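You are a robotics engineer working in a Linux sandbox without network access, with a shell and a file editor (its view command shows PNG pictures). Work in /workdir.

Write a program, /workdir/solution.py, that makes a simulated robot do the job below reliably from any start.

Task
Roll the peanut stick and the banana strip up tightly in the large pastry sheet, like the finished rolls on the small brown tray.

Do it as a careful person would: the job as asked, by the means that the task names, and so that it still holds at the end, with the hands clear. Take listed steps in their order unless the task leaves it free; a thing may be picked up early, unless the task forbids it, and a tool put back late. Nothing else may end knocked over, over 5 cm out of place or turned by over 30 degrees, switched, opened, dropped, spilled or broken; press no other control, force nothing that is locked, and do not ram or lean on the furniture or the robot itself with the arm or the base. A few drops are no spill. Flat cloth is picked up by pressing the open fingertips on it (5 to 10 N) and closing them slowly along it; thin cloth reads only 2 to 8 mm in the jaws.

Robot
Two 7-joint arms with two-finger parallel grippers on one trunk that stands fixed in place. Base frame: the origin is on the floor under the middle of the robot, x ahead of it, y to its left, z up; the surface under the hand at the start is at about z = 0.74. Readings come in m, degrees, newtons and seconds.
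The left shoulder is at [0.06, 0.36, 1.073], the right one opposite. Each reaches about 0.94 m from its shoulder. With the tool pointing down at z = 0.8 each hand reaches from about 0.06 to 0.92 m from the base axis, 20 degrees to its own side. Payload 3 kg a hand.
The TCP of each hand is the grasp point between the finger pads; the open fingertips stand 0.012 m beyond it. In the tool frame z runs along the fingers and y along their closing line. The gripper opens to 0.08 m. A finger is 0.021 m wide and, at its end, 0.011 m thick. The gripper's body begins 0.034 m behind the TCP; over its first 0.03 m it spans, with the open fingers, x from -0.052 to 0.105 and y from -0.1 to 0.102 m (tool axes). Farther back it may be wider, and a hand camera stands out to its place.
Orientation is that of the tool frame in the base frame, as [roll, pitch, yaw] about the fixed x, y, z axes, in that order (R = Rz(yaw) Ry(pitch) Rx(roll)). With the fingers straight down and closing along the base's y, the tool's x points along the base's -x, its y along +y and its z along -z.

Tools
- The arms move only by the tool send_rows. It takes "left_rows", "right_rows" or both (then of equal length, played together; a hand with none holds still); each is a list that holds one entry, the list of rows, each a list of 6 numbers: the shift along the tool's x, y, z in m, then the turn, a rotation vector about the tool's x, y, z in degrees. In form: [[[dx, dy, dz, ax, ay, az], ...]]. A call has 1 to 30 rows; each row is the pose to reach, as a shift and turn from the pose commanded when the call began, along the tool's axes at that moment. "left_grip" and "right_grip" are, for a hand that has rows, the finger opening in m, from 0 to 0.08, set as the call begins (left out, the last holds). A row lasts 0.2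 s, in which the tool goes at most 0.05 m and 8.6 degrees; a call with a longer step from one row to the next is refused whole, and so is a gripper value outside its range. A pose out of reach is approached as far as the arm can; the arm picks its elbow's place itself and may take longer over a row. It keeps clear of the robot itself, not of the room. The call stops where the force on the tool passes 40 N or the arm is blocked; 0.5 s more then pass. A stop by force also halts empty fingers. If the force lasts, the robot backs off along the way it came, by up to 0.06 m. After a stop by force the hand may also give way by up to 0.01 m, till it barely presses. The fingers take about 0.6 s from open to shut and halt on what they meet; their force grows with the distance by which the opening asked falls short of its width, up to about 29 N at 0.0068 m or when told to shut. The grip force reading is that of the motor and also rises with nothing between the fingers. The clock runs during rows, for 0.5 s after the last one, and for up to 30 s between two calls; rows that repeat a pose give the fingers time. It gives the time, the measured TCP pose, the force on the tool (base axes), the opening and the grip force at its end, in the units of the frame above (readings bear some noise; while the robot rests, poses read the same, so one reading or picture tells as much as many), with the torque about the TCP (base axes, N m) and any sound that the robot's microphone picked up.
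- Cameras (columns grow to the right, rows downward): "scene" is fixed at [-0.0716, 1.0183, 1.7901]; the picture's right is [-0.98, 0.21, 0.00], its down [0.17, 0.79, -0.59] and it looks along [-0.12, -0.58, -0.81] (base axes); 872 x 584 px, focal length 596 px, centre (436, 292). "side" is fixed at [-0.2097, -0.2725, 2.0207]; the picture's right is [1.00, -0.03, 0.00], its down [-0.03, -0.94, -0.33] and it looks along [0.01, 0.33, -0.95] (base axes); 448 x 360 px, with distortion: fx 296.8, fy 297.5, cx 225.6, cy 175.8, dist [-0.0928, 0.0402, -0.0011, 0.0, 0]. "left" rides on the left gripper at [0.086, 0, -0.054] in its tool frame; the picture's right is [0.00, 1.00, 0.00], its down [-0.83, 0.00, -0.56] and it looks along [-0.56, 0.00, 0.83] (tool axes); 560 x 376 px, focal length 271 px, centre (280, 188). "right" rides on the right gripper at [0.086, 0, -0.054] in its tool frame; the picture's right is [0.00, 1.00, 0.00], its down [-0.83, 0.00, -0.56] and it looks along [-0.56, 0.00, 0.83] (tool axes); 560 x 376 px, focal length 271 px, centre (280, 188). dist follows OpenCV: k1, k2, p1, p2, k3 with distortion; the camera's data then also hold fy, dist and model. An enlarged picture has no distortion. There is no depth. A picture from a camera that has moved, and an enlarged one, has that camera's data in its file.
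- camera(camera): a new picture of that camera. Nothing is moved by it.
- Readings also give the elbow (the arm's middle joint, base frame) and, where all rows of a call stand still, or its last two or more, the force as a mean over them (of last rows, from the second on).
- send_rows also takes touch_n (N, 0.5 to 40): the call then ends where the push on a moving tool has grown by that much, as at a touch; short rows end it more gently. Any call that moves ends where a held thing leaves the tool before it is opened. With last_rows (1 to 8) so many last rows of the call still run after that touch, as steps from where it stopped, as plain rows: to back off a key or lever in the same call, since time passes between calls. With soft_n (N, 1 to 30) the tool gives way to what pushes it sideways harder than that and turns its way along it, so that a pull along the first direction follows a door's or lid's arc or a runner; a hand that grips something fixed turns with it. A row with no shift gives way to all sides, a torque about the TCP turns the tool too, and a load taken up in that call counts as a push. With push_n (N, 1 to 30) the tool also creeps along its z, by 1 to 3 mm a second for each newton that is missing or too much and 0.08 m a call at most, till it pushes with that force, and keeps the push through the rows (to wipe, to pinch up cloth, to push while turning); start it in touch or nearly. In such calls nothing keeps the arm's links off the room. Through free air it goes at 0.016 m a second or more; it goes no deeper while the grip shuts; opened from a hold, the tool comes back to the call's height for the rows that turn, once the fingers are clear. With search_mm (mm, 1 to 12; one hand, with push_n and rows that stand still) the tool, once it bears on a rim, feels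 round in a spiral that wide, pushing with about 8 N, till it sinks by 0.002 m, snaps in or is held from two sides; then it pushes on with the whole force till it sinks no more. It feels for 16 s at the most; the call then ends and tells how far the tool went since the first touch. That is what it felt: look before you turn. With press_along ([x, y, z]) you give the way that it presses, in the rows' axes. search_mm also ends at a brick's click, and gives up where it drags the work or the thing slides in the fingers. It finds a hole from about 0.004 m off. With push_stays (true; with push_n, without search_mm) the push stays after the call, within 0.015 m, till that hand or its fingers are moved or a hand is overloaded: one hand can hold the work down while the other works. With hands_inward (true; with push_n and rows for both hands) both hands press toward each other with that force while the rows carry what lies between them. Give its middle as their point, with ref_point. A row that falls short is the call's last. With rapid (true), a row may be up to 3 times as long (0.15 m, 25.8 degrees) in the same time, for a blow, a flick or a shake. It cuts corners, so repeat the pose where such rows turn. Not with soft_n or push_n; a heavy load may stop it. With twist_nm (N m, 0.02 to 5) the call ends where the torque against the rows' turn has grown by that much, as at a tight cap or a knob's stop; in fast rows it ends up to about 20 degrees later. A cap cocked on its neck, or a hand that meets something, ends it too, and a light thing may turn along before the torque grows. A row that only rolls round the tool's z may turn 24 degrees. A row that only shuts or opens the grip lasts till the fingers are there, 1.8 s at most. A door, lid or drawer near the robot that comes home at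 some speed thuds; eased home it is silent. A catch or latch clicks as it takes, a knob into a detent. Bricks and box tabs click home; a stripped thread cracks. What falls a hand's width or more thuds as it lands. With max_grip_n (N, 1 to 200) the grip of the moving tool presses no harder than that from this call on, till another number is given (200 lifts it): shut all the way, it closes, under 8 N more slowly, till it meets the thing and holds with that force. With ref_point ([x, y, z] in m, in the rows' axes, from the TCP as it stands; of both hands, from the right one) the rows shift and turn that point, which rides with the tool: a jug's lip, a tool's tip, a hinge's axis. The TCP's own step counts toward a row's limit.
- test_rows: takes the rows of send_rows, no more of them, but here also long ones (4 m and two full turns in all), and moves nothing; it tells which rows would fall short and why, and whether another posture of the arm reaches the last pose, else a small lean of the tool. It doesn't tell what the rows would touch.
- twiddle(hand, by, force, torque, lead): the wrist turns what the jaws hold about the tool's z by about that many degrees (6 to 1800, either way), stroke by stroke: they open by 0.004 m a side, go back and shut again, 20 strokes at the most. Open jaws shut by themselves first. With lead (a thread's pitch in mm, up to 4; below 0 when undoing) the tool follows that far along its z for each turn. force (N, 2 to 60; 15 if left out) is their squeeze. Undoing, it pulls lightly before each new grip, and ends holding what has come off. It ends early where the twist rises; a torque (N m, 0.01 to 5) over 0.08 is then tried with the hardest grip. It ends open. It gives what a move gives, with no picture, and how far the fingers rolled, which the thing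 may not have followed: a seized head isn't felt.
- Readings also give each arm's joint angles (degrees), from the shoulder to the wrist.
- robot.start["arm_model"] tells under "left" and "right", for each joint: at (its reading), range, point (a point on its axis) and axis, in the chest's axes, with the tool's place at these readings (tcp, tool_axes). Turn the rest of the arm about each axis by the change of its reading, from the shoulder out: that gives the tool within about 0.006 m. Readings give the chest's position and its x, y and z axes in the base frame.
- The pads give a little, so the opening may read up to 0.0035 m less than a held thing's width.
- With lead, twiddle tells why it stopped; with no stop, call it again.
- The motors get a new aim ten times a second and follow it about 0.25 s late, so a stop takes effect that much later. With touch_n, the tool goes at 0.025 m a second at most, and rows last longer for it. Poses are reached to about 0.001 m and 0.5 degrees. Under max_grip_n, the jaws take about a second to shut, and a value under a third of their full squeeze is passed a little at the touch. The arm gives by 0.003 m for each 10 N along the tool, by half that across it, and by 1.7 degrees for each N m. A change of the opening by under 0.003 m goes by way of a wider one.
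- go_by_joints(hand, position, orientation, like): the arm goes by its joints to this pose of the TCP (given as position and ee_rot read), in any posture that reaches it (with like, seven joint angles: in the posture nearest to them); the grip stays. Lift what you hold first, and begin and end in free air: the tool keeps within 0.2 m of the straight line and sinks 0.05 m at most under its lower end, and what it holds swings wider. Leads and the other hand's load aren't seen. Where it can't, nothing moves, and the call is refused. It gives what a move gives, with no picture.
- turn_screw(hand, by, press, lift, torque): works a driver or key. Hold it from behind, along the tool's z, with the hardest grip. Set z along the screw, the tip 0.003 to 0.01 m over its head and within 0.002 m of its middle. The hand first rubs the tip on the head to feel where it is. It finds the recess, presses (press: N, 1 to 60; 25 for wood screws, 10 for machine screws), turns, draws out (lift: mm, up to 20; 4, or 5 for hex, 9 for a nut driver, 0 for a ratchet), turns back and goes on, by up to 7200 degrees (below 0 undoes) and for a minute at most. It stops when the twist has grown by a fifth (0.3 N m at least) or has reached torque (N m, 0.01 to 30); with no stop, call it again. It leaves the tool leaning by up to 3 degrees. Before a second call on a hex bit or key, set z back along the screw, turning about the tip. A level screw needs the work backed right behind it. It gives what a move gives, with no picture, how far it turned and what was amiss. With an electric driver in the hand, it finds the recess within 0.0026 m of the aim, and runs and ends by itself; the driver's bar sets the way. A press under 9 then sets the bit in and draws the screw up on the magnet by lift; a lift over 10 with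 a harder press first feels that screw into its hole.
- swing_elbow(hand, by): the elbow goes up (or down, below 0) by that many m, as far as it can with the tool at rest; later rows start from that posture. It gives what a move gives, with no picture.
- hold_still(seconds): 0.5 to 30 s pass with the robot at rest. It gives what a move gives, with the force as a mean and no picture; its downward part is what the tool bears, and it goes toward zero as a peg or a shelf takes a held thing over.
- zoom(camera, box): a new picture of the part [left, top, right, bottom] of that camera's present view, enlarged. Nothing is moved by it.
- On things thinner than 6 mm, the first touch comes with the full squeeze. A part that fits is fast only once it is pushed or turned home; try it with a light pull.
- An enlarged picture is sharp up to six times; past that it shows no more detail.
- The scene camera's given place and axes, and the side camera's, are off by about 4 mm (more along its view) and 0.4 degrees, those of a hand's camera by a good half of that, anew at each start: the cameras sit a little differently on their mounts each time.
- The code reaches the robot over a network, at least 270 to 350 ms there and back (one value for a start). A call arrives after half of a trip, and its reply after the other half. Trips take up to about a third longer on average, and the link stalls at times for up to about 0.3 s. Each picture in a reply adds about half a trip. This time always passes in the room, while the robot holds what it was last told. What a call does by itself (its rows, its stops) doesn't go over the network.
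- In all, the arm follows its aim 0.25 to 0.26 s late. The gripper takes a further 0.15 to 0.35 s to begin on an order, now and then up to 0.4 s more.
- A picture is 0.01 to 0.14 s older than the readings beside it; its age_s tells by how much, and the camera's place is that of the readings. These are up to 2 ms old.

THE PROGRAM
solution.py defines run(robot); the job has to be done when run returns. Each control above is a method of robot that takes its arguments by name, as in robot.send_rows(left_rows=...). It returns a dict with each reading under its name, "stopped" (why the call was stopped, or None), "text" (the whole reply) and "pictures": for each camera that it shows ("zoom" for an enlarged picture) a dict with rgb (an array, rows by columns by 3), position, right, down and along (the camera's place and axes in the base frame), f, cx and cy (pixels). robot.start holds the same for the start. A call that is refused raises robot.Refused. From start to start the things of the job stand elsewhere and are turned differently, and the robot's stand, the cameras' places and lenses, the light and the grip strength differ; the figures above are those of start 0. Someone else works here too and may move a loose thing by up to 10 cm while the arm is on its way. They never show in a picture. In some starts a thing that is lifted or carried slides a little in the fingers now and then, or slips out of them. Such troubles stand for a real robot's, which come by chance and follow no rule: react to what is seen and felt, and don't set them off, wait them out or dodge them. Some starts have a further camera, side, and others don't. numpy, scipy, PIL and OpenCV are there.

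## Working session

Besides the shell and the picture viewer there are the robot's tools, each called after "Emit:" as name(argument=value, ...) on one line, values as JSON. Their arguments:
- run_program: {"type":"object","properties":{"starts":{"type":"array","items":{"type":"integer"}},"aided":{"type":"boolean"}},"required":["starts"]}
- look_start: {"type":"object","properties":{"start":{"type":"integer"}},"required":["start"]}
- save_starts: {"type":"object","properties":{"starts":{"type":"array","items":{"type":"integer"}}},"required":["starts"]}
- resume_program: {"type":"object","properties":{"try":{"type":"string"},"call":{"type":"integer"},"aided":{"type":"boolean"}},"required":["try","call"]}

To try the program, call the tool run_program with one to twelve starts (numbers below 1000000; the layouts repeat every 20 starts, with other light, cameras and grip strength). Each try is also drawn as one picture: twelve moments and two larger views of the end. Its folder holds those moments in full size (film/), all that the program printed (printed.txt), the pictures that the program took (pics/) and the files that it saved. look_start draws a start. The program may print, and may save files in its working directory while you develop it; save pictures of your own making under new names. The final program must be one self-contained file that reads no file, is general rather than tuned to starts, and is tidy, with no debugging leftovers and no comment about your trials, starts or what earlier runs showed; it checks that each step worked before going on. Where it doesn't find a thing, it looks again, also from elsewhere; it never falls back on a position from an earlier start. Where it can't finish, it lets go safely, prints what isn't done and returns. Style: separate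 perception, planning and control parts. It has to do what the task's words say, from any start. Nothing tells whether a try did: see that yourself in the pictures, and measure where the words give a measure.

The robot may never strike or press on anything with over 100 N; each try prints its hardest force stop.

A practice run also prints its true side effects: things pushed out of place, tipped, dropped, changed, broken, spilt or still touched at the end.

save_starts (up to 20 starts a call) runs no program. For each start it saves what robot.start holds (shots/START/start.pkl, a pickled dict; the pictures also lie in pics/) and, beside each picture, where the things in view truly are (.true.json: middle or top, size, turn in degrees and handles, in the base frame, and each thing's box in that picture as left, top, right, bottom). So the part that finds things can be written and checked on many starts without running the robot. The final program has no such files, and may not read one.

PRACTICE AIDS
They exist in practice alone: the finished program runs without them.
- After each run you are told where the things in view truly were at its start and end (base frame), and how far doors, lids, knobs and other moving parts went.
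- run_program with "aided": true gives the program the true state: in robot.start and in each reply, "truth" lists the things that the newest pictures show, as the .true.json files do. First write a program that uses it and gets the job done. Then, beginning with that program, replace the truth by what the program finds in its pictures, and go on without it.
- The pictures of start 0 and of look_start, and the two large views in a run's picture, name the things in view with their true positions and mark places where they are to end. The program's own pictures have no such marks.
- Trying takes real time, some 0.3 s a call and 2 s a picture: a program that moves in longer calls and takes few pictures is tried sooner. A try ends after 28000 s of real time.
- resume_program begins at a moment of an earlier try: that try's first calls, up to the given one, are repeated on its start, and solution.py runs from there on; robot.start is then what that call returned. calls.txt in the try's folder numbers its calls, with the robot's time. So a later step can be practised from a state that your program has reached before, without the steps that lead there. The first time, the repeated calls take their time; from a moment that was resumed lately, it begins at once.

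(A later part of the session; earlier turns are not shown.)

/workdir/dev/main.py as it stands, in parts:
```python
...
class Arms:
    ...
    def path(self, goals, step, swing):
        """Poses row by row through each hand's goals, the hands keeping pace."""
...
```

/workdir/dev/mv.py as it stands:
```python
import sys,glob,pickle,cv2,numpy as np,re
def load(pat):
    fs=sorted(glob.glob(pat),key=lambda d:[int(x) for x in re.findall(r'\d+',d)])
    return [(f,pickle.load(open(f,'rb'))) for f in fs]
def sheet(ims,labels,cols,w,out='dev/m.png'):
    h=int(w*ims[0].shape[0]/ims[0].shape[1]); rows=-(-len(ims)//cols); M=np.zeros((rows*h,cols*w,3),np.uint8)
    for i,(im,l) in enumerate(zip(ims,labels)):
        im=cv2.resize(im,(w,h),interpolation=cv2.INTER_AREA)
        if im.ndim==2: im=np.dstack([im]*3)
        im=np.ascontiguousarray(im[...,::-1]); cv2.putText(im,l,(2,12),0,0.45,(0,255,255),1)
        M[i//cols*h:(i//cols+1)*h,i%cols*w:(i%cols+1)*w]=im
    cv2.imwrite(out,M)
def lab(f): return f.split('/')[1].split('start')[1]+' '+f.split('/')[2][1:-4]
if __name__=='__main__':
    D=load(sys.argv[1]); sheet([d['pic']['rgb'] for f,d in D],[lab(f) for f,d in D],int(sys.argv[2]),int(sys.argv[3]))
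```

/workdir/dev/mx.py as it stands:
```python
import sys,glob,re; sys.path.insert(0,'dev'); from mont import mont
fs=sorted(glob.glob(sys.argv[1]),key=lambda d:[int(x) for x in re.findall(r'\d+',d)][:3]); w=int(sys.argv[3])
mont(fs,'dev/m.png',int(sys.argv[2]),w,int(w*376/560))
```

Emit:
resume_program(try="021_start512", call=98, aided=true)

```text
start 512: the program ran to its end; ended at 220 s after 16 calls; force stops 0; side effects: none; picture: runs/033_start512/film.png
truly, at the start (base frame, m): large pastry sheet middle [0.329, 0.0, 0.756]; peanut stick middle [0.328, 0.275, 0.752], turned -88.0 degrees; banana strip middle [0.413, 0.26, 0.752], turned -90.0 degrees; finished pastry roll middle [0.598, 0.059, 0.754], turned -86.0 degrees; small brown tray middle [0.628, 0.059, 0.751], turned -89.0 degrees; finished pastry roll middle [0.656, 0.06, 0.754], turned -93.0 degrees; blue pastry board middle [0.345, 0.007, 0.748], turned -92.0 degrees; filling dish middle [0.385, 0.26, 0.745], turned -90.0 degrees
truly, at the end (base frame, m): large pastry sheet middle [0.288, 0.003, 0.763]; peanut stick middle [0.297, -0.002, 0.765], turned -92.0 degrees; blue pastry board middle [0.345, 0.007, 0.748], turned -92.0 degrees; filling dish middle [0.385, 0.26, 0.745], turned -90.0 degrees; finished pastry roll middle [0.598, 0.059, 0.754], turned -86.0 degrees; small brown tray middle [0.628, 0.059, 0.751], turned -89.0 degrees; finished pastry roll middle [0.656, 0.06, 0.754], turned -93.0 degrees
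```

Emit:
resume_program(try="021_start512", call=98, aided=true)

```text
start 512: the program ran to its end; ended at 228 s after 24 calls; force stops 1, the hardest at 40 N; side effects: none; picture: runs/034_start512/film.png
truly, at the start (base frame, m): large pastry sheet middle [0.329, 0.0, 0.756]; peanut stick middle [0.328, 0.275, 0.752], turned -88.0 degrees; banana strip middle [0.413, 0.26, 0.752], turned -90.0 degrees; finished pastry roll middle [0.598, 0.059, 0.754], turned -86.0 degrees; small brown tray middle [0.628, 0.059, 0.751], turned -89.0 degrees; finished pastry roll middle [0.656, 0.06, 0.754], turned -93.0 degrees; blue pastry board middle [0.345, 0.007, 0.748], turned -92.0 degrees; filling dish middle [0.385, 0.26, 0.745], turned -90.0 degrees
truly, at the end (base frame, m): large pastry sheet middle [0.288, 0.004, 0.763]; peanut stick middle [0.297, 0.0, 0.765], turned -92.0 degrees; blue pastry board middle [0.345, 0.007, 0.748], turned -92.0 degrees; filling dish middle [0.385, 0.26, 0.745], turned -90.0 degrees; finished pastry roll middle [0.598, 0.059, 0.754], turned -86.0 degrees; small brown tray middle [0.628, 0.059, 0.751], turned -89.0 degrees; finished pastry roll middle [0.656, 0.06, 0.754], turned -93.0 degrees
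```

```bash
cd /workdir; for r in 032 033 034; do grep -v "   push" runs/${r}_start512/log.txt | cut -c1-160; grep -v "0.08}" runs/${r}_start512/calls.log | cut -c1-200 | sed 's/None send_rows//'; done;  python3 dev/mx.py 'runs/03[234]_*/x*.png' 4 400
```

```text
[194] push 0.002 0.06
[195] survey -70.0 -> . Board([345.6   7.2] -1.72) sheet u[ 58. -43. -46.  57.] v-6 p[ 30. -10.   9.] b[46. -1.  9.]
[195] edge -1 -> Edge(v -5.0 u [-43.0, -44.5]) 
[195] back [63.00000000000019, 60.00000000000019]
[216] survey -70.0 -> . Board([345.    7.3] -1.74) sheet u[ -16.  -19. -120. -117.] v-5 p[-44.  -9.   9.] b[-27.   2.   9.]
[216] edge -1 -> Edge(v -5.0 u [-119.0, -117.0]) 
[216] back [-14.999999999999874, -14.999999999999874]
[227]    MOVE FAILED stopped in row 2 (left hand): the force on the tool passed its limit at 40 N (the readings are from after the stop); the commanded pose is 
[198.3]  {'max_grip_n': 200, 'left_rows': 3, 'left_grip': 0.0765} | l [26.6 54.2 41. ] F[0.2, -0.2, -0.9] w 0.0766 g 0.1 | r [ 24.7 -64.8  41.8] F[0.8, -0.7, 0.1] w 0.0757 g 0.0 
[199.7]  {'left_rows': 3} | l [26.9 54.9  5.7] F[-0.5, -0.6, -0.3] w 0.0766 g 0.1 | r [ 25.  -64.9   4.1] F[-0.2, -0.1, 0.4] w 0.0757 g 0.1 
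[201.0]  {'left_rows': 2} | l [28.7 55.8  2.4] F[0.0, 0.6, -0.1] w 0.0766 g 0.1 | r [ 25.1 -65.2   2.3] F[-0.9, -0.3, -0.2] w 0.0757 g 0.0 
[202.6]  {'push_n': 8, 'left_rows': 4} | l [28.5 55.8  1.8] F[0.4, -0.7, 1.5] w 0.0767 g 0.1 | r [ 24.5 -65.1   2. ] F[-0.1, 0.8, 1.9] w 0.0757 g 0.0 
[207.7]  {'push_n': 8, 'left_rows': 21} | l [-11.   54.6   1.8] F[6.1, 0.2, 8.1] w 0.0759 g 0.1 | r [-12.5 -65.    2.2] F[5.0, 0.4, 8.7] w 0.0754 g 0.1 
[212.8]  {'push_n': 8, 'left_rows': 21} | l [-50.9  54.7   1.9] F[5.3, 1.0, 8.0] w 0.0758 g 0.1 | r [-52.3 -64.9   1.9] F[7.2, -1.0, 9.0] w 0.0749 g 0.1 
[214.4]  {'left_rows': 3} | l [-53.   56.3  29. ] F[0.5, 0.7, -0.5] w 0.0768 g 0.0 | r [-55.  -64.9  30.8] F[0.2, 0.4, -0.4] w 0.0762 g 0.0 
[219.4]  {'max_grip_n': 200, 'left_rows': 2, 'left_grip': 0.074} | l [-49.3  54.6  40.8] F[1.3, 0.0, 0.5] w 0.0737 g 0.1 | r [-48.4 -64.3  41.6] F[0.5, 0.5, 0.2] w 0.0743 g 0.1 
[220.9]  {'left_rows': 3} | l [-49.4  55.1   6.2] F[-0.7, 0.1, -0.6] w 0.0737 g 0.0 | r [-49.  -65.7   5.2] F[-0.6, 0.6, -0.2] w 0.0743 g 0.0 
[222.4]  {'left_rows': 3} | l [-48.9  55.2   2.5] F[-0.1, -0.1, -0.1] w 0.0737 g 0.0 | r [-48.8 -64.4   2.6] F[-0.4, 0.1, 0.2] w 0.0743 g 0.0 
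[224.0]  {'push_n': 8, 'left_rows': 4} | l [-50.2  55.6   2.1] F[0.1, -0.4, 1.6] w 0.0737 g 0.1 | r [-49.5 -64.4   1.9] F[-0.4, 0.1, 1.4] w 0.0743 g 0.0 
[225.8]  {'push_n': 8, 'left_rows': 2} | l [-50.6  54.9   1.1] F[0.2, 7.1, 21.3] w 0.0737 g 0.1 | r [-50.3 -64.7   1.3] F[3.5, 0.3, 8.9] w 0.0736 g 0.1 
[227.0]  {'push_n': 8, 'left_rows': 3} | l [-51.5  55.2   1. ] F[0.2, 0.6, 0.0] w 0.0737 g 0.0 | r [-51.4 -64.8   1. ] F[-1.2, -1.7, 3.8] w 0.074 g 0.3 stopped in row 2 (left hand): the 
[228.4]  {'left_rows': 3} | l [-51.   55.3  31.3] F[-0.4, -0.2, -0.3] w 0.0737 g 0.0 | r [-51.2 -64.6  31. ] F[-0.5, -0.4, -0.5] w 0.0739 g 0.0 
[194] pos 0.002 0.06
[195] survey -70.0 -> . Board([345.6   7.2] -1.73) sheet u[ 58. -43. -46.  57.] v-6 p[ 30. -10.   9.] b[46. -1.  9.]
[195] edge -1 -> Edge(v -5.0 u [-43.0, -44.5]) 
[195] back [63.00000000000019, 60.00000000000019]
[217] survey -70.0 -> . Board([345.    7.5] -1.75) sheet u[ -20. -121. -124.  -21.] v-6 p[-48. -11.   9.] b[-31.  -0.   9.]
[217] edge -1 -> Edge(v -5.0 u [-121.0, -123.0]) 
[217] back [-17.249999999999876, -17.999999999999876]
[198.1]  {'max_grip_n': 200, 'left_rows': 3, 'left_grip': 0.0765} | l [26.  54.1 41.3] F[-0.3, -0.3, -0.5] w 0.0766 g 0.1 | r [ 23.9 -64.7  41.7] F[0.4, -0.3, 0.5] w 0.0757 g 0.0 
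[199.5]  {'left_rows': 3} | l [27.5 55.3  5.7] F[0.0, -0.1, -1.2] w 0.0766 g 0.0 | r [ 25.2 -65.3   4.6] F[-0.6, -0.6, 0.1] w 0.0757 g 0.1 
[200.8]  {'left_rows': 2} | l [28.3 54.8  2.2] F[0.4, 0.8, 3.4] w 0.0766 g 0.1 | r [ 25.4 -64.7   2.2] F[-0.5, -0.3, 4.4] w 0.0758 g 0.2 
[202.9]  {'left_rows': 6} | l [28.3 54.8  1.7] F[-0.7, -1.0, 8.0] w 0.0767 g 0.7 | r [ 24.9 -64.7   1.8] F[2.9, -0.7, 10.3] w 0.0754 g 0.0 
[206.5]  {'left_rows': 14} | l [ 4.5 54.9  1.9] F[8.5, -0.6, 12.2] w 0.0755 g 0.1 | r [  0.7 -65.2   2. ] F[6.6, 0.5, 10.0] w 0.0749 g 0.1 
[210.4]  {'left_rows': 15} | l [-25.2  55.5   1.9] F[5.9, -2.0, 9.4] w 0.0759 g 0.0 | r [-26.4 -64.7   1.8] F[6.6, 0.5, 11.6] w 0.0749 g 0.1 
[214.1]  {'left_rows': 14} | l [-51.3  54.7   2.1] F[6.6, 0.2, 10.1] w 0.0758 g 0.0 | r [-53.6 -64.8   1.8] F[6.9, 0.0, 11.1] w 0.0749 g 0.1 
[215.5]  {'left_rows': 3} | l [-54.   54.7  28.7] F[-0.7, -0.9, -0.2] w 0.077 g 0.1 | r [-55.5 -65.   28.7] F[0.5, 0.2, -1.0] w 0.0759 g 0.0 
[194] pos 0.004 0.06
[195] survey -70.0 -> . Board([345.6   7.8] -1.70) sheet u[ 58. -43. -46.  57.] v-6 p[ 30. -11.   9.] b[47. -1.  9.]
[195] edge -1 -> Edge(v -5.0 u [-42.5, -45.0]) 
[195] back [63.00000000000019, 60.00000000000019]
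[213] survey -70.0 -> . Board([345.1   7.5] -1.73) sheet u[ -16.  -23. -122. -115.] v-5 p[-45.  -8.   9.] b[-29.   4.   9.]
[213] edge -1 -> Edge(v -5.0 u [-121.5, -115.5]) 
[213] back [-16.999999999999876, -15.499999999999876]
[222]    MOVE FAILED stopped in row 6 (left hand): the force on the tool passed its limit at 40 N (the readings are from after the stop); the commanded pose is 
[198.2]  {'max_grip_n': 200, 'left_rows': 3, 'left_grip': 0.077} | l [25.4 55.  41.2] F[-0.9, 0.5, 0.2] w 0.0765 g 0.2 | r [ 23.4 -64.1  41. ] F[0.0, -0.1, 0.1] w 0.0769 g 0.0 
[199.7]  {'left_rows': 3} | l [27.3 53.9  5.6] F[-0.6, -0.6, -0.1] w 0.0765 g 0.1 | r [ 25.5 -65.4   5.8] F[-0.2, -0.2, 0.5] w 0.0769 g 0.1 
[201.1]  {'left_rows': 3} | l [28.2 55.4  3. ] F[-0.5, -1.8, -0.3] w 0.0765 g 0.1 | r [ 25.  -65.3   2.2] F[0.4, -0.6, 2.2] w 0.0769 g 0.0 
[203.2]  {'left_rows': 6} | l [28.2 55.6  1.5] F[0.5, 1.0, 10.2] w 0.0764 g 0.0 | r [ 23.8 -65.1   1.6] F[0.3, 1.1, 2.4] w 0.0768 g 0.0 
[205.5]  {'left_rows': 7} | l [ 4.8 54.3  1.7] F[9.9, -0.3, 13.2] w 0.0753 g 0.1 | r [  1.7 -64.7   1.9] F[7.9, -0.5, 12.8] w 0.076 g 0.1 
[207.9]  {'left_rows': 8} | l [-25.8  55.4   1.9] F[7.5, -0.9, 12.3] w 0.0756 g 0.0 | r [-26.8 -64.4   1.8] F[8.5, 0.5, 11.4] w 0.0757 g 0.0 
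[210.2]  {'left_rows': 7} | l [-53.2  54.8   1.6] F[6.8, -0.8, 11.5] w 0.0756 g 0.1 | r [-52.7 -65.    1.7] F[8.3, -0.2, 13.5] w 0.0756 g 0.1 
[211.7]  {'left_rows': 3} | l [-55.8  54.8  27.8] F[-0.4, 0.3, 0.1] w 0.0768 g 0.0 | r [-55.6 -65.2  28.8] F[0.5, 0.2, -0.4] w 0.0769 g 0.0 
[216.4]  {'max_grip_n': 200, 'left_rows': 2, 'left_grip': 0.072} | l [-49.4  53.9  40.9] F[-0.2, 0.5, 0.6] w 0.0715 g 0.1 | r [-49.2 -65.2  40.8] F[0.1, -0.1, 0.8] w 0.0721 g 0.1 
[217.9]  {'left_rows': 3} | l [-51.1  55.1   6.8] F[0.1, -1.0, -0.2] w 0.0715 g 0.1 | r [-48.6 -65.3   7.2] F[-0.1, 0.2, -0.1] w 0.0721 g 0.0 
[219.3]  {'left_rows': 3} | l [-49.3  55.3   2.2] F[-0.4, 0.7, 5.9] w 0.0715 g 0.0 | r [-48.3 -64.6   2.1] F[-0.7, -0.3, 0.8] w 0.0721 g 0.3 
[221.9]  {'left_rows': 6} | l [-50.9  56.3   1.5] F[1.5, 0.1, 0.5] w 0.0715 g 0.0 | r [-48.9 -64.8   1.6] F[-0.1, -0.9, 3.2] w 0.0722 g 0.3 stopped in row 6 (left hand): the force on the
[223.1]  {'left_rows': 1} | l [-50.5  55.2   2. ] F[0.7, 4.5, 11.6] w 0.0714 g 0.1 | r [-49.7 -65.4   2.3] F[0.8, 1.1, 1.6] w 0.072 g 0.2 
[224.3]  {'left_rows': 1} | l [-50.8  54.9   2. ] F[-0.9, 4.3, 12.1] w 0.0719 g 0.0 | r [-52.4 -65.2   2.3] F[3.2, -0.6, 3.5] w 0.0715 g 0.0 
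[225.4]  {'left_rows': 1} | l [-50.6  55.    2. ] F[-2.4, 2.4, 8.7] w 0.0721 g 2.4 | r [-55.8 -64.6   2.3] F[3.1, 0.0, 4.0] w 0.0715 g 0.0 
[226.9]  {'left_rows': 3} | l [-50.4  54.7  30.8] F[-0.1, 0.1, -0.4] w 0.0716 g 0.0 | r [-57.2 -64.6  31.2] F[-0.4, 1.1, 1.2] w 0.0721 g 0.1 
```

View /workdir/dev/m.png

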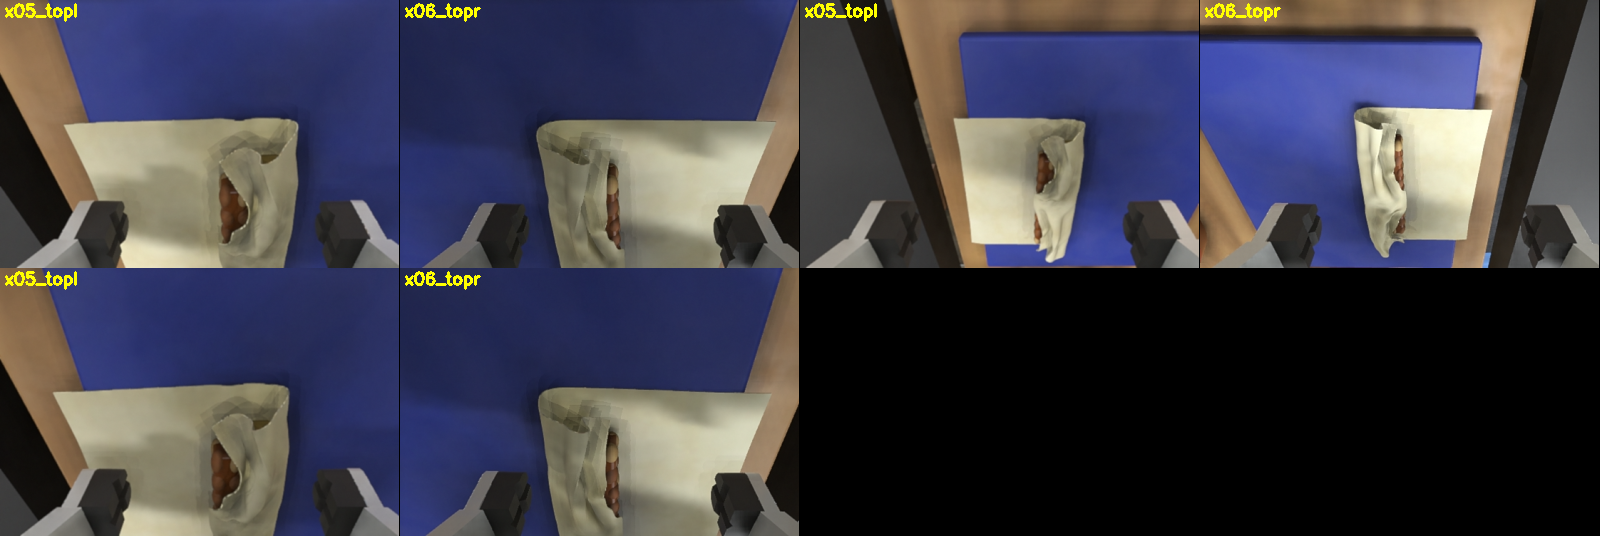

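```bash
cd /workdir && python3 - <<'E'
import sys; sys.path.insert(0,'dev')
from mv import *
D=[]
for s in (501,506,510,511,512):
    D+=load(f'runs/021_start{s}/v2[2-5]*.pkl')
def crop(f,d):
    im=d['pic']['rgb']; n=int(f.split('/v')[1][:2])
    x0={22:150,23:110,24:240,25:20}[n]
    return im[130:331,x0:x0+300]
sheet([crop(f,d) for f,d in D],[lab(f) for f,d in D],4,450)
E
```

```text
(no output)
```

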